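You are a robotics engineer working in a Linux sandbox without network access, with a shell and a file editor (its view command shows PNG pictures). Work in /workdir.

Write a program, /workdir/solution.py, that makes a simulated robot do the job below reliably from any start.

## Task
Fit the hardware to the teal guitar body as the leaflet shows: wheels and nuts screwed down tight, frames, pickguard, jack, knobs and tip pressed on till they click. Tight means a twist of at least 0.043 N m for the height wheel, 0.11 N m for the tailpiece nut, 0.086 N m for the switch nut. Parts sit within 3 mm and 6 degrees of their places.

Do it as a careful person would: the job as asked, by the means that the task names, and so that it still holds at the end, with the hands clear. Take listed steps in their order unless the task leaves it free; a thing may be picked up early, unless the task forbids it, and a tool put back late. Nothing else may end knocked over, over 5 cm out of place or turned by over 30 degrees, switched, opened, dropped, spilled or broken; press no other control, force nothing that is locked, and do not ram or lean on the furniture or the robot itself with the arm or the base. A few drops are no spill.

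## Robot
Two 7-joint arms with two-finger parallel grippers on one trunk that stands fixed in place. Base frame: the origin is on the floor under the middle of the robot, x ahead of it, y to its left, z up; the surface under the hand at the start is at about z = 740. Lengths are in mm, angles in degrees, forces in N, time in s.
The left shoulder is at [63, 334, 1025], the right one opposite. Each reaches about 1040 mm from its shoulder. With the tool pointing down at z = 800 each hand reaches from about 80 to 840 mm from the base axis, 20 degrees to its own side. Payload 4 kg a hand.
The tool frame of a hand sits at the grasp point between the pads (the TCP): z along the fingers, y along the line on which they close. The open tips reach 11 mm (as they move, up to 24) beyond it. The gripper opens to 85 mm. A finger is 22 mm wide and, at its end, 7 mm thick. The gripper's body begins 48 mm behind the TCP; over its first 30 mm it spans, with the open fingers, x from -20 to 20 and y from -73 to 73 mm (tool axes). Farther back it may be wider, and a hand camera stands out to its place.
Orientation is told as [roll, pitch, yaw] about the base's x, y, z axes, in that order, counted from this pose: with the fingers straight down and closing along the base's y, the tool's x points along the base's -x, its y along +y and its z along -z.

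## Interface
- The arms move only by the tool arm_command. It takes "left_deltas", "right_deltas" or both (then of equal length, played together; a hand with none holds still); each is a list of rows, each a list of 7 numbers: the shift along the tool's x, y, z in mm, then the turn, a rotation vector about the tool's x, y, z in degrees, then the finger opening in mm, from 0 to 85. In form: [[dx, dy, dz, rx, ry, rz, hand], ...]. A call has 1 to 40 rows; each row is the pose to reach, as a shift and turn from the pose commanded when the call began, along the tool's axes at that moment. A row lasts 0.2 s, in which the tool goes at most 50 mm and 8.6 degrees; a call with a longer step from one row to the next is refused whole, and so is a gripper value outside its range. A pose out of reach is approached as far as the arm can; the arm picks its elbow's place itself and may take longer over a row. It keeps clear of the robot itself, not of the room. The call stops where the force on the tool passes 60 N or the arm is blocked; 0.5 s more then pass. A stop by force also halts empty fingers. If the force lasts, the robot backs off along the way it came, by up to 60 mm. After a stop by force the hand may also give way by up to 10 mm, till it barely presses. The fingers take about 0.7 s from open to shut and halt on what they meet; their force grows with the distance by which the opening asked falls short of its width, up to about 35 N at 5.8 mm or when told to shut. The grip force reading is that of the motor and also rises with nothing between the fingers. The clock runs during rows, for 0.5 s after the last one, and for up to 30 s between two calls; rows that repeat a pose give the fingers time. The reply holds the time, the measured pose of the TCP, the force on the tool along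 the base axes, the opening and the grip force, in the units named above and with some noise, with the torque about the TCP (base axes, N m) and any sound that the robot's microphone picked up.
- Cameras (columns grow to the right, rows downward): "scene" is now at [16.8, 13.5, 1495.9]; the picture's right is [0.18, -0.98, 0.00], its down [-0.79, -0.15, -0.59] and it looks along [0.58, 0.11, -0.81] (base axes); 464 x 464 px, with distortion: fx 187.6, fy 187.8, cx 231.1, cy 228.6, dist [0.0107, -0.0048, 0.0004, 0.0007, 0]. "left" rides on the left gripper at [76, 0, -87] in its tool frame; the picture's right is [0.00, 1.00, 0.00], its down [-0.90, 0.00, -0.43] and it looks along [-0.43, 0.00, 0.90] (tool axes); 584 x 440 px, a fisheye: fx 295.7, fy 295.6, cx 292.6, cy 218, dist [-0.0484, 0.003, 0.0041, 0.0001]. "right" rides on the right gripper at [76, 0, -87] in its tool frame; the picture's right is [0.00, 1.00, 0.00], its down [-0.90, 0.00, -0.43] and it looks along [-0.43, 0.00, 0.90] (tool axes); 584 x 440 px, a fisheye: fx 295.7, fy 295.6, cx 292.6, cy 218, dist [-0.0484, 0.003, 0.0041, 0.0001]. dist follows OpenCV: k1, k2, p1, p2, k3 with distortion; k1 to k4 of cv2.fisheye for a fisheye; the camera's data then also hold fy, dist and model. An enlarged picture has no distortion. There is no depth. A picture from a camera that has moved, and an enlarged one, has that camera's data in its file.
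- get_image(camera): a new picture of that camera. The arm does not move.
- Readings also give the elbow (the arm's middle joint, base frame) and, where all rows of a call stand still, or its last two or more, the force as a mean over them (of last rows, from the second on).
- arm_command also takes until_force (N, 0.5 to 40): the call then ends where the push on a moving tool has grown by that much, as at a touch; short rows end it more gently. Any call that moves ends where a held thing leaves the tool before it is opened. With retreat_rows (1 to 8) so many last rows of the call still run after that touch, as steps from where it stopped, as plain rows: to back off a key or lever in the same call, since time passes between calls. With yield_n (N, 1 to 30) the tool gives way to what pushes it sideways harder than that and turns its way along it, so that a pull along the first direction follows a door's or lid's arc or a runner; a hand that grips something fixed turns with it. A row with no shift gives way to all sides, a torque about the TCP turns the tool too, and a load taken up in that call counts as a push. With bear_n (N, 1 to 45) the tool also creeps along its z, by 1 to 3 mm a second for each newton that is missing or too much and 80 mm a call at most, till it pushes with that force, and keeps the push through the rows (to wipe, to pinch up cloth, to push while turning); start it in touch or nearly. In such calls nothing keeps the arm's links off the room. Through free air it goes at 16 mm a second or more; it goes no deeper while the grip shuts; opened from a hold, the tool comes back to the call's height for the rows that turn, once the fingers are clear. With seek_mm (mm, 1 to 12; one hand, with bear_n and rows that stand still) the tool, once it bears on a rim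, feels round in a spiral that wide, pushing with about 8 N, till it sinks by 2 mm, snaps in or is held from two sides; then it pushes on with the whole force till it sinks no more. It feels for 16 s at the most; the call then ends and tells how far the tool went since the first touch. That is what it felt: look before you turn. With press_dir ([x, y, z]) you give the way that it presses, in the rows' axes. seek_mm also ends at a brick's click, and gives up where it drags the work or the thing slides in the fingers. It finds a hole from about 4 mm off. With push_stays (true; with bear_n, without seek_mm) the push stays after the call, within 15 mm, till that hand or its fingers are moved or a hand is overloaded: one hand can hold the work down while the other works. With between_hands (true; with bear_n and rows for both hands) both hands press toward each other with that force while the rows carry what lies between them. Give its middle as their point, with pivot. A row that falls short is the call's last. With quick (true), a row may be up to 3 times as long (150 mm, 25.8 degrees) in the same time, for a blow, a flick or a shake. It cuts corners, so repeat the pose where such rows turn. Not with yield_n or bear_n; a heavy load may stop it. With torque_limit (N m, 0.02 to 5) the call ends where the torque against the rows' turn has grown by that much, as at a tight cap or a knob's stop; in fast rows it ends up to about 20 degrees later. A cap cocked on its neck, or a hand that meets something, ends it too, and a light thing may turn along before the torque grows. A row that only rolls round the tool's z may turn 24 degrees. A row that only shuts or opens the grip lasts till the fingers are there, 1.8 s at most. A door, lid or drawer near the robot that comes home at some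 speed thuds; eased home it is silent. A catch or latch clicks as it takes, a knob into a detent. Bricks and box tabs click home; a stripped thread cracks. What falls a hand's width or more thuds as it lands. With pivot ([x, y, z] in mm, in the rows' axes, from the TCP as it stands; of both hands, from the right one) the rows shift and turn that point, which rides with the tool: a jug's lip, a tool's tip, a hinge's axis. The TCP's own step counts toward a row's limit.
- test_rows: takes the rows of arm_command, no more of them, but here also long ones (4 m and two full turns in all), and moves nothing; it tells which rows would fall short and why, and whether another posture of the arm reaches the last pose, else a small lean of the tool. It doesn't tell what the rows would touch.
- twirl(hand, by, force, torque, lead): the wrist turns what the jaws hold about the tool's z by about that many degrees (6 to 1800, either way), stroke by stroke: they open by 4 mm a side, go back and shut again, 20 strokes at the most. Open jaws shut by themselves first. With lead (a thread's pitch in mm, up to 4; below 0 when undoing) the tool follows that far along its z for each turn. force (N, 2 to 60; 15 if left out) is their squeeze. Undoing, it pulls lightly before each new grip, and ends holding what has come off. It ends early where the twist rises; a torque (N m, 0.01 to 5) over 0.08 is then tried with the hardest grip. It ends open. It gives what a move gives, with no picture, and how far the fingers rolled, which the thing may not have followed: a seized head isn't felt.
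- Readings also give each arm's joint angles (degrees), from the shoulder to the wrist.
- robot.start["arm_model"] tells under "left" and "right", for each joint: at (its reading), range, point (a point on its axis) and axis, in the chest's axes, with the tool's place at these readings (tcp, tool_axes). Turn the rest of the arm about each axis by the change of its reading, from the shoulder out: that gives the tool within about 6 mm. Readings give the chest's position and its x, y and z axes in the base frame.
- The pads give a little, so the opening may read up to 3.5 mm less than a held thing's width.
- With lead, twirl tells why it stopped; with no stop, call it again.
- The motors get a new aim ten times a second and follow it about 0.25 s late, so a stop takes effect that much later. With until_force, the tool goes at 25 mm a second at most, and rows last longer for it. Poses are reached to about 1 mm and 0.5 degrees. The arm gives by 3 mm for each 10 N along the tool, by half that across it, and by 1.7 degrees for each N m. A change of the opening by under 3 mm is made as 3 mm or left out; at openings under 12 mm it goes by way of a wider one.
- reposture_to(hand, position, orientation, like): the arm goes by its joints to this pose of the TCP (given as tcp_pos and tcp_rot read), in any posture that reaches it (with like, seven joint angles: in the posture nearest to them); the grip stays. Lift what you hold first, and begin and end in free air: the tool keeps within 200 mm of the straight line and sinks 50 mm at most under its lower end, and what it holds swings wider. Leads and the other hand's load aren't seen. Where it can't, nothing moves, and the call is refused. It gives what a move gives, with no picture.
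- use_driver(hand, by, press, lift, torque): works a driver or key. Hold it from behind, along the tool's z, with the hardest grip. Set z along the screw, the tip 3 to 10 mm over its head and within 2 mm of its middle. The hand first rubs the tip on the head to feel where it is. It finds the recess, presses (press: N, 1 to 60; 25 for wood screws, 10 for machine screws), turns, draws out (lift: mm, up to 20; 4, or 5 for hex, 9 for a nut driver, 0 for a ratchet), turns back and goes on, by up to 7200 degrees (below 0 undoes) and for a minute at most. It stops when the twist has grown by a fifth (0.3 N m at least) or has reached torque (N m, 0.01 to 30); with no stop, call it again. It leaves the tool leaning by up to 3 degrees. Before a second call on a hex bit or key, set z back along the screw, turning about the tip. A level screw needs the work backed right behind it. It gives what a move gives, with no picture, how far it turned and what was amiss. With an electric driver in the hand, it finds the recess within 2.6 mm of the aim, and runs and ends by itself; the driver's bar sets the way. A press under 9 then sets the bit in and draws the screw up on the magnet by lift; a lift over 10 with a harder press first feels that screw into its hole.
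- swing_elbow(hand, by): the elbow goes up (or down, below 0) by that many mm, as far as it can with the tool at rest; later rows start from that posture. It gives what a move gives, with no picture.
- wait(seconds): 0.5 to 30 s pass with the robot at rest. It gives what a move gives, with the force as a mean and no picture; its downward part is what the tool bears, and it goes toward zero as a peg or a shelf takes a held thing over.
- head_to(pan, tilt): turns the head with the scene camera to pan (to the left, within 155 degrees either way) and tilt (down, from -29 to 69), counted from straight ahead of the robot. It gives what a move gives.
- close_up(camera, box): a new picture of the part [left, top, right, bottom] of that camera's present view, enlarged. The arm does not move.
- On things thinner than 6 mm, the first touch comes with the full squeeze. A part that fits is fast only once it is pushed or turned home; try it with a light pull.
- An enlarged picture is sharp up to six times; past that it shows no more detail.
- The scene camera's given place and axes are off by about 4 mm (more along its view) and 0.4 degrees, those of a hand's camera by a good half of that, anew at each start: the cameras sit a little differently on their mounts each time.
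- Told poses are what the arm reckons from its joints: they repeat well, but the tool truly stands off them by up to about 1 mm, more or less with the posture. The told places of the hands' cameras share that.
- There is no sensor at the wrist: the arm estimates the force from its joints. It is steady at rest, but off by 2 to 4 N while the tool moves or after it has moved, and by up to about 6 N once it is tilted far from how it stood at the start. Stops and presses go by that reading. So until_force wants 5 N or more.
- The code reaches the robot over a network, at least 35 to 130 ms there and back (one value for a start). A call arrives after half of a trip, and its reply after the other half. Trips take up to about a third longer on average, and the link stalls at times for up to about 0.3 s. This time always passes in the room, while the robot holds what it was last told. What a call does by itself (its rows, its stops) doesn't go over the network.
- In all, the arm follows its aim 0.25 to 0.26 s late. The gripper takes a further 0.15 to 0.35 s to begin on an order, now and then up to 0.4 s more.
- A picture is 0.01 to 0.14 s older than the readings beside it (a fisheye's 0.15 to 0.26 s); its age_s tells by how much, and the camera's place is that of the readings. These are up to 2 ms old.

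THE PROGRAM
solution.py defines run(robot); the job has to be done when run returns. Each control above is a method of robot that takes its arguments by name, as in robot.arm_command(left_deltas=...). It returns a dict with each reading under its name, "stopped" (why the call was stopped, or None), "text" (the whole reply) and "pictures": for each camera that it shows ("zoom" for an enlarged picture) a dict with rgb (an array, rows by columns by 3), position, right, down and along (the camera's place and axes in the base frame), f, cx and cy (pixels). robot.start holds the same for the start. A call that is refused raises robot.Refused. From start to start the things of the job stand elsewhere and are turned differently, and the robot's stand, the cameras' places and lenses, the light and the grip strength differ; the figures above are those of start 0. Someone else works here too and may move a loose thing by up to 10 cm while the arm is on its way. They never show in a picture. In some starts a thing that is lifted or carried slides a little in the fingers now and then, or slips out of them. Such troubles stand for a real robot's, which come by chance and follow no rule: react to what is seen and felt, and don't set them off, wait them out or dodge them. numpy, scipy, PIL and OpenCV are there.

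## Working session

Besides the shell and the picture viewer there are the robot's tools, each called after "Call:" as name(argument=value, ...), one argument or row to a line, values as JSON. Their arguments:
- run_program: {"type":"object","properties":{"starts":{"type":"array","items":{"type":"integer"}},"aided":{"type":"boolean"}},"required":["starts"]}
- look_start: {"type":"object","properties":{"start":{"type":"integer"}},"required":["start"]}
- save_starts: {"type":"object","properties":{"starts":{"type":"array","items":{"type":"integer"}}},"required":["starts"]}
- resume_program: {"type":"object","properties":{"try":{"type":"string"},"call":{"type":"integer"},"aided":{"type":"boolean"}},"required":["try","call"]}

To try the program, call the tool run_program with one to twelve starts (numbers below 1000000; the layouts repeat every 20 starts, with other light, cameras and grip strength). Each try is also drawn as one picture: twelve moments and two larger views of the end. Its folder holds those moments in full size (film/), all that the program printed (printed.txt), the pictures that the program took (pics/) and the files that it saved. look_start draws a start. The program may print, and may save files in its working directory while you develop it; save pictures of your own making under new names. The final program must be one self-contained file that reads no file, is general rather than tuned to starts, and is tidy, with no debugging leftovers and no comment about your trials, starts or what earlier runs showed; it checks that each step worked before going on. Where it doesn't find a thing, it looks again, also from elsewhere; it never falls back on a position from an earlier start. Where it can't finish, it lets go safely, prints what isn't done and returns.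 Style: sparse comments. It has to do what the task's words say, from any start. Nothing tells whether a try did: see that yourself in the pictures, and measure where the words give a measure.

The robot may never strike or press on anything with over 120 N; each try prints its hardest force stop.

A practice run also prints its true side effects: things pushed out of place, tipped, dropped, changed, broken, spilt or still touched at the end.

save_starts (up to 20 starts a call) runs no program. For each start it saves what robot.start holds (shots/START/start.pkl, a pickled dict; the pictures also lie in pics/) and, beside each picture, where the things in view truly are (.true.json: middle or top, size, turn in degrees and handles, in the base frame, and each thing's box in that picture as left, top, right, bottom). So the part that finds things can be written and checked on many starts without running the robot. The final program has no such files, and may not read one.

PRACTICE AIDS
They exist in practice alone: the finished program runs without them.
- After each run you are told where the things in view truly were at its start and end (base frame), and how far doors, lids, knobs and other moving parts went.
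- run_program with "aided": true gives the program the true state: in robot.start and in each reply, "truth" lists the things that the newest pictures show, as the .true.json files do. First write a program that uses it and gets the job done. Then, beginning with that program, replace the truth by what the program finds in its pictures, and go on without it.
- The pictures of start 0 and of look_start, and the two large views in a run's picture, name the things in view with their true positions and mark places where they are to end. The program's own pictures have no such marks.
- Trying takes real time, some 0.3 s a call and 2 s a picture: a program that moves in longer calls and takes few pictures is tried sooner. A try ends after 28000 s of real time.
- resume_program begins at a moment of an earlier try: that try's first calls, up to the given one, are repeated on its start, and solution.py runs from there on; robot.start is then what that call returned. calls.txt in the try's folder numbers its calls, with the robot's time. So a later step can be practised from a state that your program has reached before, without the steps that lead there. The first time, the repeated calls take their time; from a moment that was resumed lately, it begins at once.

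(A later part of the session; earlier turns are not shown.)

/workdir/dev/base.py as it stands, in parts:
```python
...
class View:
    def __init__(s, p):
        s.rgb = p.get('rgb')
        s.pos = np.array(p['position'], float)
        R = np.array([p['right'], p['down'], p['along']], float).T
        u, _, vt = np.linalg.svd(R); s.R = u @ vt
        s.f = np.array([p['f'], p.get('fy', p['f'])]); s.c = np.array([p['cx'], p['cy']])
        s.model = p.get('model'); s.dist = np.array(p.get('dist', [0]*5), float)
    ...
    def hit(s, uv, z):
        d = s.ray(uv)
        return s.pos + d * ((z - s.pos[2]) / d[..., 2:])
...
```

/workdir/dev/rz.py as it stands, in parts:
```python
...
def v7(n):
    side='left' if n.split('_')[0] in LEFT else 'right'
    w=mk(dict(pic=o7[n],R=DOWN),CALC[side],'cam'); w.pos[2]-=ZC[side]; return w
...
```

```bash
cd /workdir/dev && cat > p1_vision.py <<'E'
"""Fits the hardware to the teal guitar body, step by step as the leaflet shows."""
import cv2
import numpy as np
from scipy.spatial.transform import Rotation

# ---------------------------------------------------------------- geometry

FLIP = np.diag([-1.0, 1.0, -1.0])
UP = np.array([0.0, 0.0, 1.0])


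def turn(vector):
    return Rotation.from_rotvec(vector, degrees=True).as_matrix()


def turn_of(matrix):
    return Rotation.from_matrix(matrix[:3, :3]).as_rotvec(degrees=True)


def pose(place=(0, 0, 0), yaw=0.0, axes=None):
    result = np.eye(4)
    result[:3, :3] = turn([0, 0, yaw]) if axes is None else axes
    result[:3, 3] = place
    return result


def inverse(frame):
    return pose(-frame[:3, :3].T @ frame[:3, 3], axes=frame[:3, :3].T)


def carry(frame, points):
    return np.asarray(points, float) @ frame[:3, :3].T + frame[:3, 3]


def raised(frame, by):
    return pose([0, 0, by]) @ frame


def yaw_of(frame):
    return np.degrees(np.arctan2(frame[1, 0] - frame[0, 1], frame[0, 0] + frame[1, 1]))


def tilt_of(frame):
    return np.degrees(np.arccos(np.clip(frame[2, 2], -1, 1)))


def wrap(angle, period=360.0):
    return (angle + period / 2) % period - period / 2


def norm(vectors):
    return np.linalg.norm(vectors, axis=-1)


def unit(vectors):
    return vectors / (norm(vectors)[..., None] + 1e-12)


def heading(angle):
    return np.stack([np.cos(np.radians(angle)), np.sin(np.radians(angle))], -1)


def at_height(points, z):
    points = np.asarray(points, float)
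    return np.concatenate([points, np.full_like(points[..., :1], z)], -1)


def circle(radius, at=(0, 0)):
    return radius * heading(np.arange(0, 360, 7.5)) + at


def oblong(length, width, radius=0.0, at=(0, 0)):
    corners = np.array([[1, 1], [-1, 1], [-1, -1], [1, -1]]) * [length / 2 - radius, width / 2 - radius]
    if not radius:
        return corners + at
    return np.vstack([c + radius * heading(90 * i + np.linspace(1, 89, 8)) for i, c in enumerate(corners)]) + at


class Shape:
    """Edges to look for, and the convex blocks that may hide edges."""

    def __init__(self):
        self.points, self.tangents = np.zeros((0, 3)), np.zeros((0, 3))
        self.blocks, self.barrels = [], []

    def add(self, points, tangents):
        self.points = np.vstack([self.points, points])
        self.tangents = np.vstack([self.tangents, np.broadcast_to(tangents, np.shape(points))])
        return self

    def line(self, a, b, count):
        return self.add(np.linspace(a, b, count), unit(np.subtract(b, a)))

    def rim(self, outline, z):
        sides = np.roll(outline, -1, 0) - outline
        ends = np.cumsum(norm(sides))
        count = int(np.clip(5 * np.sqrt(ends[-1]), 8, 160))
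        along = (np.arange(count) + 0.5) * ends[-1] / count
        i = np.searchsorted(ends, along)
        points = outline[i] + sides[i] - unit(sides[i]) * (ends[i] - along)[:, None]
        return self.add(at_height(points, z), at_height(unit(sides[i]), 0))

    def block(self, outline, bottom, top):
        outline = outline[::max(1, len(outline) // 16)] if len(outline) > 32 else outline
        normals = unit(np.roll(outline, -1, 0) - outline) @ [[0, -1], [1, 0]]
        planes = np.vstack([at_height(normals, 0), UP, -UP])
        limits = np.r_[(normals * outline).sum(1), top, -bottom] - 0.1
        corners = np.vstack([at_height(outline, bottom), at_height(outline, top)])
        self.blocks.append((planes, limits, corners))
        return self

    def slab(self, outline, bottom, top):
        return self.block(outline, bottom, top).rim(outline, bottom).rim(outline, top)

    def drum(self, radius, bottom, top, at=(0, 0)):
        if top - bottom > 3:
            self.barrels.append((np.array(at, float), radius, bottom, top))
        return self.slab(circle(radius, at), bottom, top)

    def hides(self, points, eye):
        hidden = np.zeros(len(points), bool)
        rays = unit(eye - points)
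        for planes, limits, corners in self.blocks:
            middle = corners.mean(0)
            near = np.flatnonzero(norm(np.cross(middle - points, rays)) < norm(corners - middle).max())
            rate = rays[near] @ planes.T
            crossing = (limits - points[near] @ planes.T) / np.where(abs(rate) < 1e-9, 1e-9, rate)
            enter = np.where(rate <= -1e-9, crossing, 0).max(1, initial=0)
            leave = np.where(rate > -1e-9, crossing, np.inf).min(1, initial=np.inf)
            hidden[near] |= (enter < leave) & (enter < norm(eye - points[near]))
        return hidden

    def edges(self, eye):
        points, tangents = [self.points], [self.tangents]
        for at, radius, bottom, top in self.barrels:
            to_eye = eye[:2] - at
            if norm(to_eye) > 3 * radius:
                count = int((top - bottom) * norm(to_eye) / (eye[2] - top))
                spread = np.degrees(np.arccos(radius / norm(to_eye)))
                for side in (-spread, spread):
                    spot = at + radius * heading(np.degrees(np.arctan2(to_eye[1], to_eye[0])) + side)
                    points.append(np.linspace([*spot, bottom + 1], [*spot, top - 1], np.clip(abs(count), 0, 14)))
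                    tangents.append(np.tile(UP, (len(points[-1]), 1)))
        points, tangents = np.vstack(points), np.vstack(tangents)
        seen = ~self.hides(points, eye)
        return points[seen], tangents[seen]

    def corners(self):
        return np.vstack([block[2] for block in self.blocks])


# ---------------------------------------------------------------- pictures

def project(picture, camera, points):
    local = carry(inverse(camera), points)
    if picture.get("model") == "fisheye":
        off = norm(local[..., :2]) + 1e-9
        angle = np.arctan2(off, local[..., 2])
        bent = angle * np.polyval([*picture["dist"][::-1], 1], angle ** 2)
        flat = local[..., :2] * (bent / off)[..., None]
    else:
        flat = local[..., :2] / np.maximum(local[..., 2:], 1e-3)
    return flat * [picture["f"], picture.get("fy", picture["f"])] + [picture["cx"], picture["cy"]]


def told_camera(picture):
    return pose(picture["position"], axes=np.array([picture[k] for k in ("right", "down", "along")]).T)


class Plan:
    """A picture redrawn on a level plane: rows run along x, columns along y."""

    def __init__(self, picture, camera, middle, half, grain, blockers=()):
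        self.eye, self.z, self.grain, self.blockers = camera[:3, 3], middle[2], grain, list(blockers)
        self.origin = np.asarray(middle[:2]) - half
        rows, columns = (np.broadcast_to(half, 2) * 2 / grain).astype(int)
        rgb = picture["rgb"]
        shrink = norm(np.diff(project(picture, camera, [middle, np.add(middle, [0, grain, 0])]), axis=0))[0]
        if shrink > 1.3:
            rgb = cv2.GaussianBlur(rgb, (0, 0), min(0.4 * shrink, 5))
        cells = np.moveaxis(np.mgrid[:rows, :columns], 0, -1)
        source = project(picture, camera, self.spot(cells)).clip(-9, 9999).astype(np.float32)
        self.rgb = cv2.remap(rgb, source, None, cv2.INTER_LINEAR, borderMode=cv2.BORDER_REPLICATE)
        self.valid = ((source > 2) & (source < np.array(rgb.shape[1::-1]) - 3)).all(-1)
        level = np.log(self.rgb.astype(np.float32) + 14)
        mix = np.float32([[0.33, 0.34, 0.33], [1.2, -1.2, 0], [0, 1.0, -1.0]])
        self.tone = cv2.GaussianBlur(cv2.transform(level, mix), (0, 0), 0.9)
        self.slopes = [cv2.Sobel(self.tone, -1, *order, scale=0.125) for order in ((0, 1), (1, 0))]
        self.maps = {}

    def spot(self, cells, z=None):
        points = at_height(self.origin + np.asarray(cells) * self.grain, self.z)
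        return points if z is None else self.eye + (points - self.eye) * (z - self.eye[2]) / (self.z - self.eye[2])

    def cell(self, points):
        rays = points - self.eye
        return (self.eye[:2] + rays[..., :2] * (self.z - self.eye[2]) / rays[..., 2:] - self.origin) / self.grain

    def sample(self, image, cells):
        return cv2.remap(image, np.float32(cells[..., ::-1]), None, cv2.INTER_LINEAR)

    def shows(self, points):
        cells = self.cell(points).round().astype(int)
        seen = ((cells >= 2) & (cells < np.array(self.valid.shape) - 2)).all(1)
        seen[seen] = self.valid[tuple(cells[seen].T)]
        for shape, frame in self.blockers:
            back = inverse(frame)
            seen &= ~shape.hides(carry(back, points), carry(back, self.eye))
        return seen

    def edges(self, shape, frame):
        points, tangents = shape.edges(carry(inverse(frame), self.eye))
        seen = self.shows(carry(frame, points))
        return points[seen], tangents[seen]

    def normals(self, frame, points, tangents):
        cells = self.cell(carry(frame, points))
        return cells, unit(self.cell(carry(frame, points + 0.1 * tangents)) - cells) @ [[0, -1], [1, 0]]

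    def edge_maps(self, stride):
        if stride not in self.maps:
            a, b = self.slopes
            aa, ab, bb = (cv2.blur((p * q).sum(-1), (3, 3)) for p, q in ((a, a), (a, b), (b, b)))
            across = [np.sqrt(abs(c * c * aa + 2 * c * s * ab + s * s * bb))
                      for c, s in np.float32(heading(np.arange(8) * 22.5))]
            floor = 1.5 * np.median(across[0][self.valid]) if self.valid.any() else 0
            kernel = np.ones((stride | 1, stride | 1), np.uint8)
            sharp = [np.maximum(across[k] - 0.7 * across[k - 4] - floor, 0) * self.valid for k in range(8)]
            self.maps[stride] = np.array([cv2.dilate(e / (e + 0.025), kernel) for e in sharp])
        return self.maps[stride]

    def scan(self, shape, frames, reach, step):
        """The best (score, frame) among the frames, each shifted level by up to reach."""
        stride = max(1, round(step / self.grain))
        count = int(np.ceil(reach / self.grain / stride))
        pad = count * stride
        maps = np.pad(self.edge_maps(stride), ((0, 0), (pad, pad), (pad, pad)))
        best = (0.0, frames[0])
        for frame in frames:
            points, tangents = self.edges(shape, frame)
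            if len(points) < 12:
                continue
            cells, normals = self.normals(frame, points, tangents)
            kinds = np.round(np.arctan2(normals[:, 1], normals[:, 0]) * 8 / np.pi).astype(int) % 8
            total = np.zeros((2 * count + 1,) * 2, np.float32)
            for kind, (i, j) in zip(kinds, cells.round().astype(int)):
                total += maps[kind, i:i + 2 * pad + 1:stride, j:j + 2 * pad + 1:stride]
            if total.max() / len(points) > best[0]:
                shift = (np.array(np.unravel_index(total.argmax(), total.shape)) - count) * stride * self.grain
                shift *= (self.eye[2] - carry(frame, points)[:, 2].mean()) / (self.eye[2] - self.z)
                best = (total.max() / len(points), pose([*shift, 0]) @ frame)
        return best

    def nearest_edges(self, cells, normals, span):
        span = max(span / self.grain, 2.0)
        offsets = np.arange(-np.ceil(span) - 1, np.ceil(span) + 1.1, 0.5)
        across = 0
        for aside in (-1.5, 0, 1.5):
            line = (cells + aside * normals[:, ::-1] * [1, -1])[:, None] + offsets[:, None] * normals[:, None]
            across = across + sum(self.sample(self.slopes[k], line) * normals[:, k, None, None] for k in (0, 1)) / 3
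        strength = norm(across)
        before, here, after = strength[:, :-2], strength[:, 1:-1], strength[:, 2:]
        clear = here ** 2 / (here ** 2 + 0.02 ** 2)
        merit = clear * here ** 0.3 * (here > before) * (here >= after) * np.exp(-(offsets[1:-1] / span) ** 2)
        pick = (np.arange(len(cells)), merit.argmax(1))
        bend = np.minimum(before[pick] - 2 * here[pick] + after[pick], -1e-9)
        found = offsets[1:-1][pick[1]] + np.clip(0.25 * (before[pick] - after[pick]) / bend, -0.5, 0.5)
        return found * self.grain, clear[pick] * (merit[pick] > 0)


def fit(sights, frame, slack, spans=(1.5, 1.0, 0.6, 0.4, 0.3), about=(0, 0, 0), prior=None):
    """Moves the frame till the edges of each (plan, shape) lie on the picture's; gives (frame, support)."""
    pivot, unpivot = pose(about), pose(-np.array(about, float))
    prior = frame if prior is None else prior
    stiffness = np.diag(1 / np.maximum(slack, 1e-4) ** 2)
    edges = [(plan, *plan.edges(shape, frame)) for plan, shape in sights]
    edges = [edge for edge in edges if len(edge[1])]
    if sum(len(edge[1]) for edge in edges) < 10:
        return frame, 0.0
    for span in spans:
        rows, gaps, weights = [], [], []
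        for plan, points, tangents in edges:
            cells, normals = plan.normals(frame, points, tangents)
            gap, weight = plan.nearest_edges(cells, normals, span)
            rate = np.stack([((plan.cell(carry(frame, points + 0.1 * axis)) - cells) * normals).sum(1)
                             for axis in np.eye(3)], 1) * 10 * plan.grain
            rows.append(np.hstack([rate, np.radians(np.cross(points - about, rate))]))
            gaps.append(gap)
            weights.append(weight)
        rows, gaps, weights = np.vstack(rows), np.concatenate(gaps), np.concatenate(weights)
        strayed = unpivot @ inverse(prior) @ frame @ pivot
        strayed = np.r_[strayed[:3, 3], turn_of(strayed)]
        change = np.zeros(6)
        scale = max(0.4 * span, 0.6 * edges[0][0].grain)
        for _ in range(5):
            trust = weights / (1 + ((gaps - rows @ change) / scale) ** 2) ** 2 / 0.4 ** 2
            change = np.linalg.solve(rows.T * trust @ rows + stiffness, rows.T @ (trust * gaps) - stiffness @ strayed)
        frame = frame @ pivot @ pose(change[:3], axes=turn(change[3:])) @ unpivot
    return frame, float(np.mean(weights * (abs(gaps - rows @ change) < 2 * scale)))


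E
cat > dbg.py <<'E'
import pickle, sys, glob, os, json
from PIL import Image
np.set_printoptions(suppress=True,linewidth=200,precision=2)
def draw(plan, items, size=500, text=''):
    k=size/max(plan.rgb.shape[:2]); im=cv2.resize(plan.rgb,None,fx=k,fy=k,interpolation=cv2.INTER_CUBIC)
    for n,(shape,frame) in enumerate(items):
        P,T=plan.edges(shape,frame)
        for c in (plan.cell(carry(frame,P))+0.5)*k-0.5:
            cv2.circle(im,(int(c[1]*16),int(c[0]*16)),12,[(255,0,255),(0,255,0),(0,100,255)][n%3],-1,cv2.LINE_AA,4)
    im=np.ascontiguousarray(im[::-1,::-1]); o=np.zeros((size,size,3),np.uint8); o[:im.shape[0],:im.shape[1]]=im[:size,:size]
    cv2.putText(o,text,(3,14),0,0.45,(0,0,0),3); cv2.putText(o,text,(3,14),0,0.45,(255,255,0),1)
    return o
def sheet(ims,n,fn='/workdir/pics/t.png'):
    ims=list(ims); ims+= [ims[0]*0]*(-len(ims)%n)
    Image.fromarray(np.vstack([np.hstack(ims[i:i+n]) for i in range(0,len(ims),n)])).save(fn)
E
cat > dims.py <<'E'
import rz
exec(open('p1_vision.py').read()); exec(open('dbg.py').read())
def plan(v,mid,half,grain):
    return Plan(dict(rgb=v.rgb,f=v.f[0],cx=v.c[0],cy=v.c[1]),pose(v.pos,axes=v.R),np.array(mid,float),half,grain)
def tune(groups,make,d,free,slack,spans=(1.2,0.8,0.5,0.3,0.3),prior=1.0,about=(0,0,0)):
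    """groups: [[plans, frame]]; make(d, i)->shape"""
    d=dict(d); pri=[g[1] for g in groups]
    for span in spans:
      for rep in range(2):
        R=[];G=[];W=[]; nf=len(free); N=nf+6*len(groups); K=np.zeros(N); K[:nf]=1/prior**2; S=np.zeros(N)
        for gi,g in enumerate(groups):
            fr=g[1]
            for pl in g[0]:
                sh=make(d,pl); P,T=sh.points,sh.tangents
                ok=~sh.hides(P,carry(inverse(fr),pl.eye))&pl.shows(carry(fr,P))
                if ok.sum()<3: continue
                c,n=pl.normals(fr,P[ok],T[ok]); gap,w=pl.nearest_edges(c,n,span)
                J=np.zeros((ok.sum(),N)); f=lambda Q:((pl.cell(carry(fr,Q))-c)*n).sum(1)*pl.grain
                for k,key in enumerate(free):
                    for e in (1e-3,-1e-3):
                        ck=(id(pl) if getattr(pl,'w',None) is not None else 0,key,e,tuple(d.values()))
                        if ck not in cache: cache[ck]=make({**d,key:d[key]+e},pl).points
                        Q=cache[ck]
                        if len(Q)==len(P): J[:,k]=f(Q[ok])/e; break
                rate=np.stack([f(P[ok]+0.01*a)*100 for a in np.eye(3)],1)
                J[:,nf+6*gi:nf+6*gi+6]=np.hstack([rate,np.radians(np.cross(P[ok],rate))])
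                R.append(J);G.append(gap);W.append(w)
            K[nf+6*gi:nf+6*gi+6]=1/np.maximum(slack,1e-4)**2; st=inverse(pri[gi])@fr; S[nf+6*gi:nf+6*gi+6]=np.r_[st[:3,3],turn_of(st)]
        R=np.vstack(R);G=np.concatenate(G);W=np.concatenate(W);x=np.zeros(N); cache.clear()
        for _ in range(5):
            t=W/(1+((G-R@x)/(0.4*span))**2)**2/0.16; x=np.linalg.solve(R.T*t@R+np.diag(K),R.T@(t*G)-K*S)
        for k,key in enumerate(free): d[key]+=x[k]
        for gi,g in enumerate(groups): g[1]=g[1]@pose(x[nf+6*gi:][:3],axes=turn(x[nf+6*gi+3:][:3]))
    print({k:round(float(d[k]),2) for k in free},'support',np.mean(W*(abs(G)<0.25)).round(2))
    for g in groups: print('   ',g[1][:3,3],turn_of(g[1]))
    return d
cache={}
E
cat > t.py <<'E'
exec(open('dims.py').read())
ims=[]
def part(n,c,yaw,half,make,d,free):
    print(n)
    pls=[plan(rz.v7(n+s),[*c[:2],c[2]+8],half,half/250) for s in (('_top','_side') if n not in('guard','plate') else ('_top',))]
    sc,fr=pls[0].scan(make(d,0),[pose(c,yaw+a) for a in (-1,-.5,0,.5,1)],3,0.3)
    g=[[pls,fr]]; d=tune(g,make,d,free.split(),[3,3,0.2 if len(pls)>1 else 0,0,0,2],spans=(2,1.2,.8,.5,.3))
    ims.extend(draw(p,[(make(d,0),g[0][1])],480) for p in pls)
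def bridge(d,_):
    s=Shape().slab(oblong(d['L'],d['W'],d['W']/2),0,d['h'])
    for k in (-1,1): s.rim(circle(d['r'],(k*d['x'],0)),d['h'])
    for k in range(6): s.rim(oblong(d['sl'],d['sw'],0,((k-2.5)*d['p'],0)),14).block(oblong(d['sl'],d['sw'],0,((k-2.5)*d['p'],0)),d['h'],14)
    return s
part('bridge',[613,358,740],-1,55,bridge,dict(L=88,W=14,h=10,r=2.5,x=37,sl=8,sw=2.5,p=10.4),'L W h r x sl sw p')
def tail(d,_):
    s=Shape().slab(oblong(d['L'],d['W'],d['W']/2),0,d['h'])
    for k in (-1,1): s.rim(circle(d['r'],(k*d['x'],0)),d['h'])
    return s.block(oblong(d['l'],d['w'],2),d['h'],14.5).rim(oblong(d['l'],d['w'],2),d['h2'])
part('tail',[621,493,740],18,62,tail,dict(L=103,W=19,h=5,r=4.6,x=41,l=62,w=18,h2=14),'L W h r x l w h2')
def pickup(d,_):
    s=Shape().slab(oblong(d['bl'],d['bw'],3),0,1.5)
    for k in (-1,1):
        o=oblong(d['L'],d['W'],d['W']/2,(0,k*d['y'])); s.block(o,1.5,d['h']).rim(o,d['h'])
        for j in range(6): s.rim(circle(d['r'],((j-2.5)*d['p'],k*d['y'])),d['h2'])
    return s
for n,c,y in (('cream',[462,-229,740],-6),('black',[444,-316,740],6)):
    part(n,c,y,50,pickup,dict(bl=68,bw=36,L=68,W=17.8,y=9,h=25,h2=25.5,r=2.3,p=10.4),'bl bw L W y h h2 r p')
ims=ims[:-2]
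def frame(d,_):
    s=Shape()
    for z in (0,d['h']): s.rim(oblong(d['L'],d['W'],3),z).rim(oblong(d['l'],d['w']),z)
    for k in (-1,1):
        s.block(oblong(d['L']-2,(d['W']-d['w'])/2,0,(0,k*(d['W']+d['w'])/4)),0,d['h']).block(oblong((d['L']-d['l'])/2,d['W']-2,0,(k*(d['L']+d['l'])/4,0)),0,d['h'])
        for j in (-1,1): s.rim(circle(d['r'],(k*d['x'],j*d['y'])),d['h']+.3)
    return s
part('frame',[642,-227,740],-14,55,frame,dict(L=89,W=46,l=70,w=38,h=7.5,r=1.7,x=39.5,y=18),'L W l w h r x y')
def plate(d,_):
    s=Shape().slab(oblong(d['L'],d['W'],d['W']/2),0,2)
    for k in range(4): s.rim(circle(d['r'],((k-1.5)*d['p'],0)),2)
    return s
part('plate',[723,450,752],-79,95,plate,dict(L=166,W=32,r=3.5,p=44),'L W r p')
v=rz.v7('guard_top')
px=np.array([[1577,139],[1848,267],[1837,316],[1797,339],[1724,333],[1581,277],[1523,240],[1522,203],[1586,206],[1759,291]],float)
px=583-(px-[1449,0])/483*584
Q=v.hit(px,755); m=(Q[8]+Q[9])/2; a=Q[8]-Q[9]; fr=pose([*m[:2],752],np.degrees(np.arctan2(a[1],a[0]))); q=carry(inverse(fr),Q); print(q.T, fr[:3,3], yaw_of(fr))
d={**{f'{c}{i}':q[7-i,k] for i in range(8) for k,c in enumerate('xy')},'r':2.3,'x':37.5}
def guard(d,_):
    s=Shape().slab(np.array([[d[f'x{i}'],d[f'y{i}']] for i in range(8)]),0,3)
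    for k in (-1,1): s.rim(circle(d['r'],(k*d['x'],0)),3)
    return s
part('guard',fr[:3,3],yaw_of(fr),75,guard,d,' '.join(d))
sheet(ims,4)
E
python3 t.py
```

```text
bridge
{'L': 89.37, 'W': 15.18, 'h': 8.95, 'r': 2.37, 'x': 37.3, 'sl': 8.47, 'sw': 2.21, 'p': 10.31} support 0.66
    [613.87 357.84 739.85] [ 0.    0.   -0.56]
tail
{'L': 104.54, 'W': 20.64, 'h': 4.78, 'r': 4.26, 'x': 41.06, 'l': 58.65, 'w': 17.63, 'h2': 14.44} support 0.54
    [622.03 492.99 739.91] [-0.    0.   18.02]
cream
{'bl': 65.7, 'bw': 36.4, 'L': 67.99, 'W': 17.67, 'y': 9.04, 'h': 25.05, 'h2': 25.37, 'r': 1.88, 'p': 10.22} support 0.62
    [ 462.38 -228.86  740.  ] [ 0.   -0.   -6.53]
black
{'bl': 65.4, 'bw': 34.58, 'L': 68.93, 'W': 17.1, 'y': 9.02, 'h': 24.97, 'h2': 25.22, 'r': 1.9, 'p': 10.26} support 0.67
    [ 444.51 -316.21  740.  ] [-0.   -0.    5.33]
frame
{'L': 88.97, 'W': 45.62, 'l': 70.1, 'w': 37.46, 'h': 7.58, 'r': 1.28, 'x': 39.67, 'y': 17.69} support 0.71
    [ 642.87 -227.43  740.29] [  0.    -0.   -14.22]
plate
{'L': 166.69, 'W': 32.2, 'r': 3.06, 'p': 43.97} support 0.92
    [724.17 450.35 752.  ] [ -0.    -0.   -78.62]
[[ 61.44 -60.27 -65.78 -58.06 -35.6   19.93  48.12  59.53  37.64 -37.64]
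 [-27.03 -25.95  -4.89  10.56  21.43  27.89  25.49  11.55   0.     0.  ]
 [  3.     3.     3.     3.     3.     3.     3.     3.     3.     3.  ]] [ 829.49 -214.91  752.  ] 58.46022865929182
guard
{'x0': 59.88, 'y0': 11.77, 'x1': 48.53, 'y1': 25.22, 'x2': 20.2, 'y2': 28.18, 'x3': -36.35, 'y3': 21.62, 'x4': -57.53, 'y4': 10.47, 'x5': -64.38, 'y5': -6.98, 'x6': -60.14, 'y6': -26.8, 'x7': 61.87, 'y7': -26.88, 'r': 2.29, 'x': 37.61} support 0.79
    [ 829.45 -214.93  752.  ] [ 0.    0.   58.25]
```

View /workdir/pics/t.png

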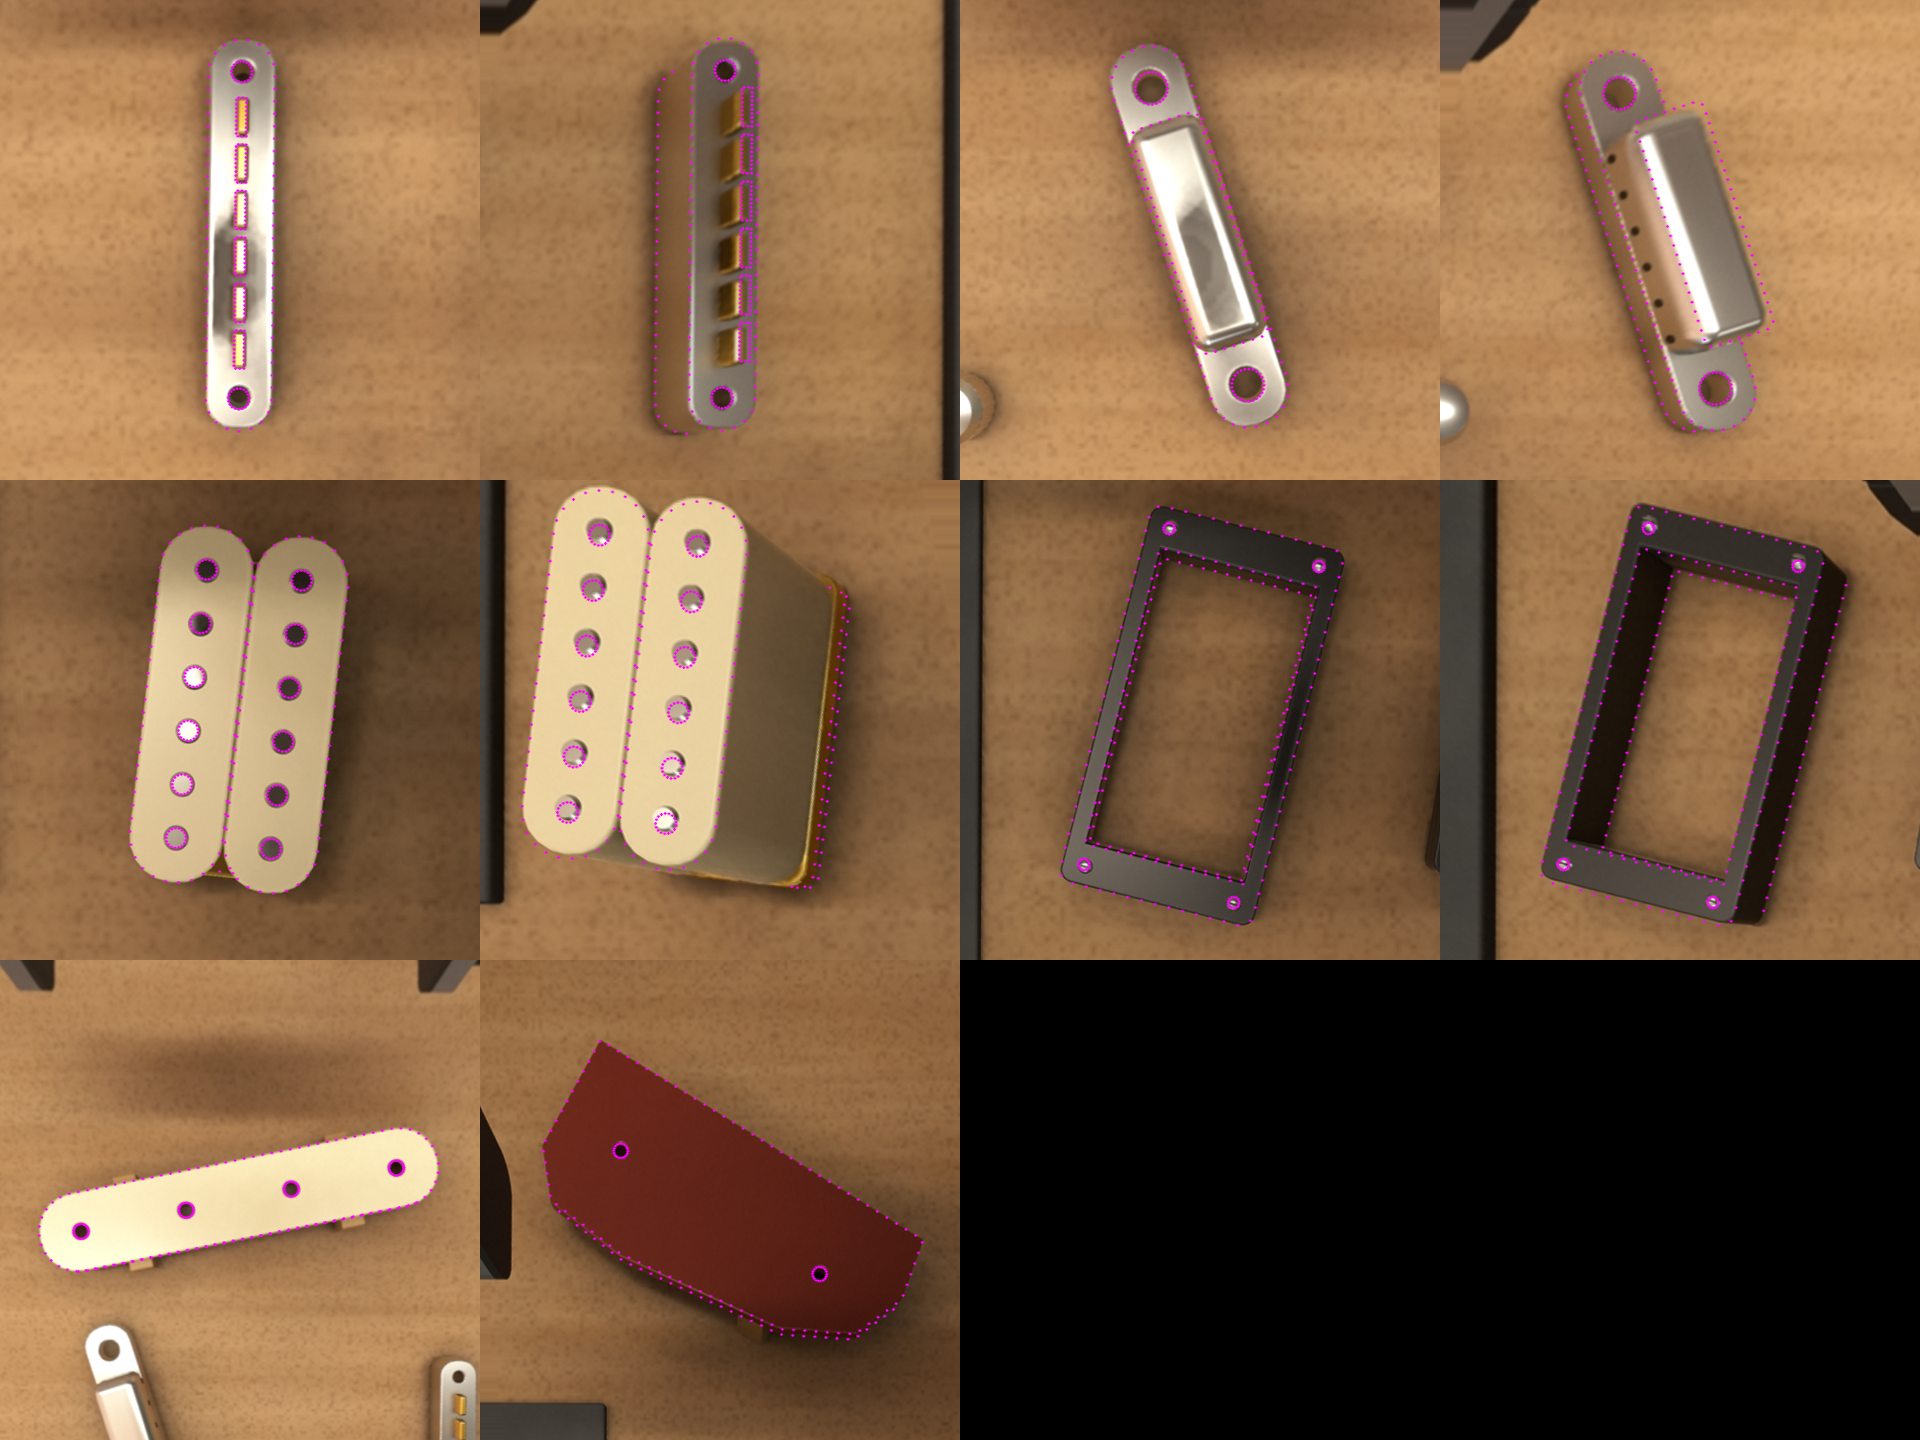

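```bash
cd /workdir/dev && cat > t.py <<'E'
exec(open('dims.py').read())
ims=[]
def ext(w,d): return d['e']-57*(1-np.sqrt(1-((w-d['w0'])/114)**2))
def fingers(d,pl):
    w=pl.w; s=Shape(); z=-ext(w,d)
    for k in (-1,1):
        a=k*(w/2+d['g']); b=a+k*d['t']; X=11
        s.line([X,a+k*1,z+d['c']],[X,b-k*1,z+d['c']],10)
        s.line([X,a+k*1,z+d['h']],[X,b-k*1,z+d['h']],6)
        s.line([X,b,z+3],[X,b,z+35],16)
        s.line([X,a+k*d['p'],z+3],[X,a+k*d['p'],z+35],12)
        s.line([8,a,z],[-8,a,z],8)
        s.line([-d['f'],a,z+3],[-d['f'],a,z+33],12)
    return s
for side in ('left','right'):
    pls=[]
    for o in rz.out:
        if o['name']=='finger' and o['side']==side and o['w']>15:
            v=rz.mk({**o,'p':np.zeros(3),'R':FLIP},rz.CAL[side],'tcp')
            sg=np.sign(v.hit([292,292],0)[1]); p=plan(v,[0,sg*(o['w']/2+5),-10],32,0.12); p.w=o['w']; pls.append(p)
    d=dict(e=24,w0=12,g=0,t=7.5,c=0.5,h=37.5,p=1.2,f=11)
    g=[[pls,pose()]]
    d=tune(g,fingers,d,'w0 g t c h p f'.split(),[1,1,1,0.1,0.1,0.1],spans=(1.5,1,.5,.3))
    for i in range(0,len(pls),2):
        f,s=fit([(p,fingers(d,p)) for p in pls[i:i+2]],g[0][1],[2,2,2,0,0,0]); print('  ',pls[i].w,f[:3,3],s)
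    if side=='left': ims+=[draw(p,[(fingers(d,p),g[0][1])],400) for p in (pls[0],pls[7])]
def body(d,pl):
    s=Shape(); n=pl.name
    if n=='hole': s.rim(circle(d['hr'],(d['hx'],d['hy'])),0)
    if n in('t1','t2'):
        at=(d['tx']*(1 if n=='t2' else -1),d['ty']); s.drum(8,0,d['tf']-.6,at).rim(circle(7.5,at),d['tf']).block(circle(4,at),0,d['tz']-1).rim(circle(4,at),d['tz']-1.5).rim(circle(3,at),d['tz'])
    if n in('b1','b2'):
        at=(37*(1 if n=='b2' else -1),0); s.drum(6,0,d['bf']-.5,at).rim(circle(5.5,at),d['bf']).block(circle(2,at),0,d['bz']-1).rim(circle(2,at),d['bz']-1.5).rim(circle(1,at),d['bz'])
    if n[0]=='p':
        at=(d['px'],d['py']+44*(4-int(n[1]))); s.drum(3,0,d['pz']-1,at).rim(circle(2,at),d['pz'])
    if n[0]=='g':
        at=(d['gx'],d['gy']+(37.5 if n=='g1' else -37.5)); s.drum(6,0,d['gf']-.5,at).rim(circle(5.6,at),d['gf']).drum(2,d['gf'],d['gz']-1,at).rim(circle(1,at),d['gz'])
    if n=='sw':
        at=(d['sx'],d['sy']); s.drum(6,0,d['sf']-1.5,at).rim(circle(5.1,at),d['sf']).drum(2,d['sf'],d['sz']-1,at).rim(circle(1,at),d['sz'])
    if n[0]=='c': s.rim(oblong(d['cl'],d['cw'],0,(0,d[n])),0)
    if n=='neck': s.line([-25,d['ny'],0],[25,d['ny'],0],20).line([d['nx'],d['ny']-2,0],[d['nx'],d['ny']-40,0],20).line([-d['nx'],d['ny']-2,0],[-d['nx'],d['ny']-40,0],20)
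    return s
d=dict(hr=7.2,hx=75,hy=128,tx=41,ty=50,tf=3,tz=19,bf=2,bz=25.3,px=-103,py=10,pz=14.4,gx=-78,gy=-104.5,gf=6,gz=11,sx=90,sy=-146,sf=8,sz=22,cl=70,cw=38,c1=-52,c2=-137,ny=-170,nx=28)
B={'hole':([677,213,785],16),'t1':([559,137,795],22),'t2':([641,137,795],22),'b1':([563,85,797],24),'b2':([637,85,797],24),'p1':([496,225,792],16),'p2':([496,181,792],16),'p3':([496,137,792],16),'p4':([496,93,792],16),'c1':([600,32,785],46),'c2':([600,-55,785],46),'neck':([600,-112,785],42),'sw':([691,-65,797],24),'g1':([521,17,790],16),'g2':([521,-60,790],16)}
G={}
for o in rz.out:
    if o['name'] in B:
        v=rz.mk(o,rz.CAL[o['side']],'tcp'); c,h=B[o['name']]; p=plan(v,c,h,h/200); p.name=o['name']
        G.setdefault(tuple(o['p']),[[],pose([598,82.2,786.8])])[0].append(p)
G=list(G.values()); print([[p.name for p in g[0]] for g in G])
d=tune(G,body,d,list(d),[1,1,1,.1,.1,.1],spans=(3,2,1,.5,.3),prior=2)
for n in ('sw','c1','neck','t1','p4','g1'):
    l=[(p,g[1]) for g in G for p in g[0] if p.name==n]
    ims+=[draw(p,[(body(d,p),f)],400) for p,f in l[-(3 if n=='sw' else 1):]]
sheet(ims,5)
E
python3 t.py
```

```text
{'w0': 13.02, 'g': -0.06, 't': 6.94, 'c': 0.98, 'h': 37.5, 'p': 0.03, 'f': 10.91} support 0.58
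    [-0.25  0.02  0.29] [-0.01  0.    0.01]
   85.3 [-0.12  0.04  0.24] 0.4413542632832101
   70.3 [-0.2   0.01  0.26] 0.4717080711051814
   55.2 [-0.31  0.02  0.45] 0.5819378799696415
   40.3 [-0.31  0.03  0.36] 0.6480316935533166
   28.3 [-0.64  0.01  0.7 ] 0.6426186774219379
   18.5 [ 0.01  0.02 -0.01] 0.6169760805621479
{'w0': 13.58, 'g': 0.11, 't': 6.77, 'c': 0.47, 'h': 37.5, 'p': 0.02, 'f': 11.02} support 0.59
    [ 0.38  0.13 -0.48] [-0.01  0.    0.  ]
   85.3 [ 0.39  0.11 -0.47] 0.5014404038630939
   70.3 [ 0.43  0.13 -0.67] 0.5719322654417818
   55.2 [ 0.4   0.13 -0.73] 0.5210057122973578
   39.9 [-0.07  0.15 -0.21] 0.596491891965151
   27.9 [-0.12  0.13  0.04] 0.711564889773015
   18.1 [ 0.48  0.13 -0.75] 0.6233009717824461
[['hole', 't1', 'p1', 'p2', 'p3', 'p4'], ['t1', 't2', 'b1', 'b2', 'p1', 'p2', 'c1'], ['t1', 't2', 'b1', 'b2', 'p3', 'p4', 'c1', 'g1'], ['hole', 't2', 'b1', 'b2', 'c1', 'c2', 'neck', 'g2'], ['t1', 't2', 'b1', 'b2', 'c1', 'c2', 'neck', 'g1', 'g2'], ['t1', 'b1', 'p4', 'c1', 'c2', 'neck', 'sw', 'g1'], ['c2', 'neck', 'sw', 'g2'], ['t1', 't2', 'b1', 'b2', 'p1', 'p2', 'p3', 'p4', 'c1', 'c2', 'neck']]
{'hr': 7.16, 'hx': 75.27, 'hy': 128.43, 'tx': 41.07, 'ty': 50.2, 'tf': 2.9, 'tz': 18.98, 'bf': 1.96, 'bz': 25.26, 'px': -103.04, 'py': 9.96, 'pz': 14.36, 'gx': -78.04, 'gy': -104.54, 'gf': 5.96, 'gz': 10.96, 'sx': 89.96, 'sy': -146.04, 'sf': 7.96, 'sz': 21.96, 'cl': 69.96, 'cw': 37.96, 'c1': -52.04, 'c2': -137.04, 'ny': -170.04, 'nx': 27.96} support 0.72
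    [597.99  81.99 786.27] [0.02 0.01 0.09]
    [597.62  82.05 786.27] [-0.04 -0.02  0.05]
    [597.66  82.45 786.24] [-0.06 -0.01  0.01]
    [597.7   82.38 786.23] [0.   0.02 0.08]
    [598.39  82.19 786.61] [0.   0.01 0.04]
    [597.92  81.9  786.53] [-0.01  0.03  0.01]
    [597.66  82.4  786.57] [0.02 0.01 0.05]
    [597.94  81.35 785.86] [ 0.05 -0.01  0.1 ]
```

View /workdir/pics/t.png

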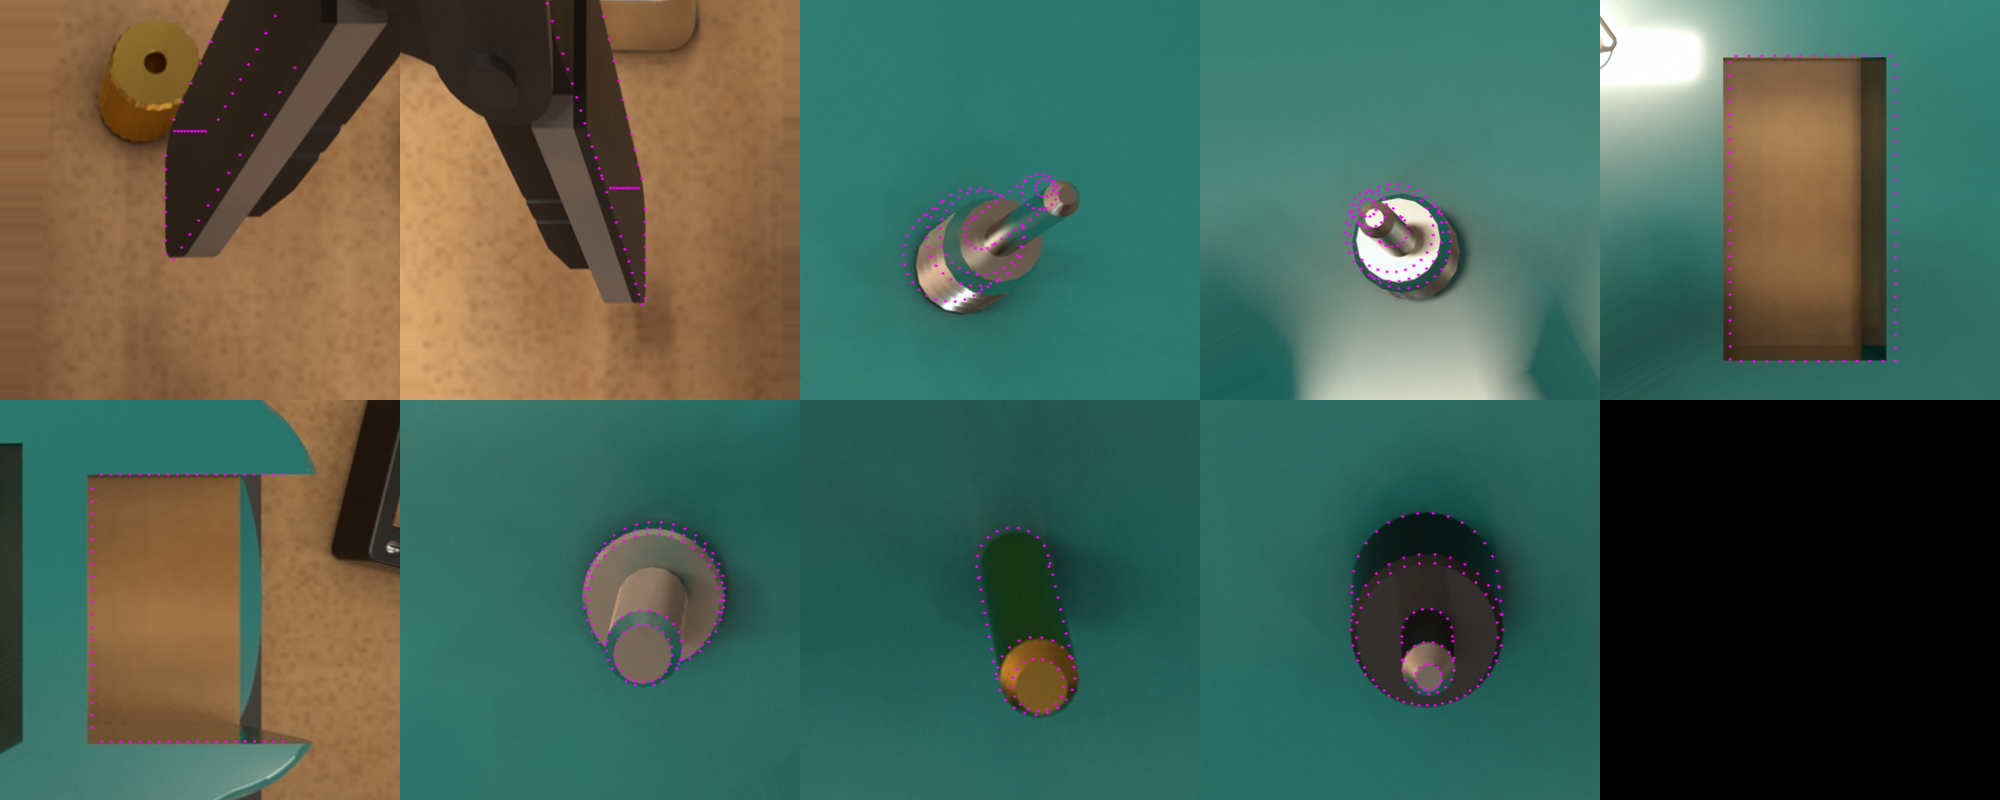

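```bash
cd /workdir/dev && sed -i "s/ck=(id(pl) if getattr(pl,'w',None) is not None else 0,/ck=(id(pl),/" dims.py && sed -i "s/X=11/X=-11/; s/\[-d\['f'\],a,z+3\],\[-d\['f'\],a,z+33\]/[d['f'],a,z+3],[d['f'],a,z+25]/; s/sx=90,sy=-146/sx=88,sy=-148/; s/c1=-52/c1=-50/;s/t=7.5,c=0.5/t=7.3,c=0.5/" t.py && python3 t.py
```

```text
{'w0': 11.86, 'g': -0.02, 't': 6.6, 'c': 3.38, 'h': 37.26, 'p': 1.53, 'f': 10.81} support 0.94
    [-0.02  0.03 -0.14] [-0.02  0.    0.01]
   85.3 [ 0.04  0.04 -0.24] 0.9353817659069019
   70.3 [-0.02  0.02 -0.14] 0.9336788174252334
   55.2 [-0.12  0.02  0.01] 0.9359408714915101
   40.3 [-0.08  0.03 -0.05] 0.9610374964878349
   28.3 [-0.24  0.02  0.13] 0.9431499388403837
   18.5 [ 0.22  0.02 -0.47] 0.9405675387330141
{'w0': 11.9, 'g': 0.13, 't': 6.65, 'c': 3.39, 'h': 37.42, 'p': 1.58, 'f': 11.0} support 0.94
    [ 0.39  0.12 -1.01] [-0.01  0.    0.02]
   85.3 [ 0.39  0.11 -1.01] 0.9308876207198321
   70.3 [ 0.42  0.12 -1.06] 0.9458983733257826
   55.2 [ 0.41  0.13 -1.01] 0.9504575484436079
   39.9 [ 0.09  0.15 -0.61] 0.9463557199918121
   27.9 [ 0.06  0.13 -0.63] 0.9280665685346319
   18.1 [ 0.54  0.13 -1.25] 0.9346977477691233
[['hole', 't1', 'p1', 'p2', 'p3', 'p4'], ['t1', 't2', 'b1', 'b2', 'p1', 'p2', 'c1'], ['t1', 't2', 'b1', 'b2', 'p3', 'p4', 'c1', 'g1'], ['hole', 't2', 'b1', 'b2', 'c1', 'c2', 'neck', 'g2'], ['t1', 't2', 'b1', 'b2', 'c1', 'c2', 'neck', 'g1', 'g2'], ['t1', 'b1', 'p4', 'c1', 'c2', 'neck', 'sw', 'g1'], ['c2', 'neck', 'sw', 'g2'], ['t1', 't2', 'b1', 'b2', 'p1', 'p2', 'p3', 'p4', 'c1', 'c2', 'neck']]
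{'hr': 7.15, 'hx': 75.12, 'hy': 128.09, 'tx': 41.01, 'ty': 50.01, 'tf': 2.98, 'tz': 19.0, 'bf': 2.04, 'bz': 25.18, 'px': -103.02, 'py': 9.5, 'pz': 13.97, 'gx': -78.0, 'gy': -104.47, 'gf': 6.05, 'gz': 11.12, 'sx': 88.01, 'sy': -146.91, 'sf': 10.01, 'sz': 24.15, 'cl': 69.09, 'cw': 37.16, 'c1': -49.98, 'c2': -135.99, 'ny': -167.98, 'nx': 27.99} support 0.93
    [597.94  82.4  786.59] [0.02 0.02 0.09]
    [597.71  82.41 786.82] [-0.05 -0.01  0.03]
    [597.7   82.5  786.43] [-0.01  0.03  0.03]
    [597.82  82.35 786.46] [ 0.05 -0.02  0.07]
    [598.31  82.2  786.75] [0.08 0.03 0.07]
    [598.12  81.78 786.96] [ 0.01  0.   -0.  ]
    [598.17  82.09 786.79] [-0.01  0.03 -0.03]
    [598.03  81.5  786.71] [-0.04 -0.01  0.05]
```

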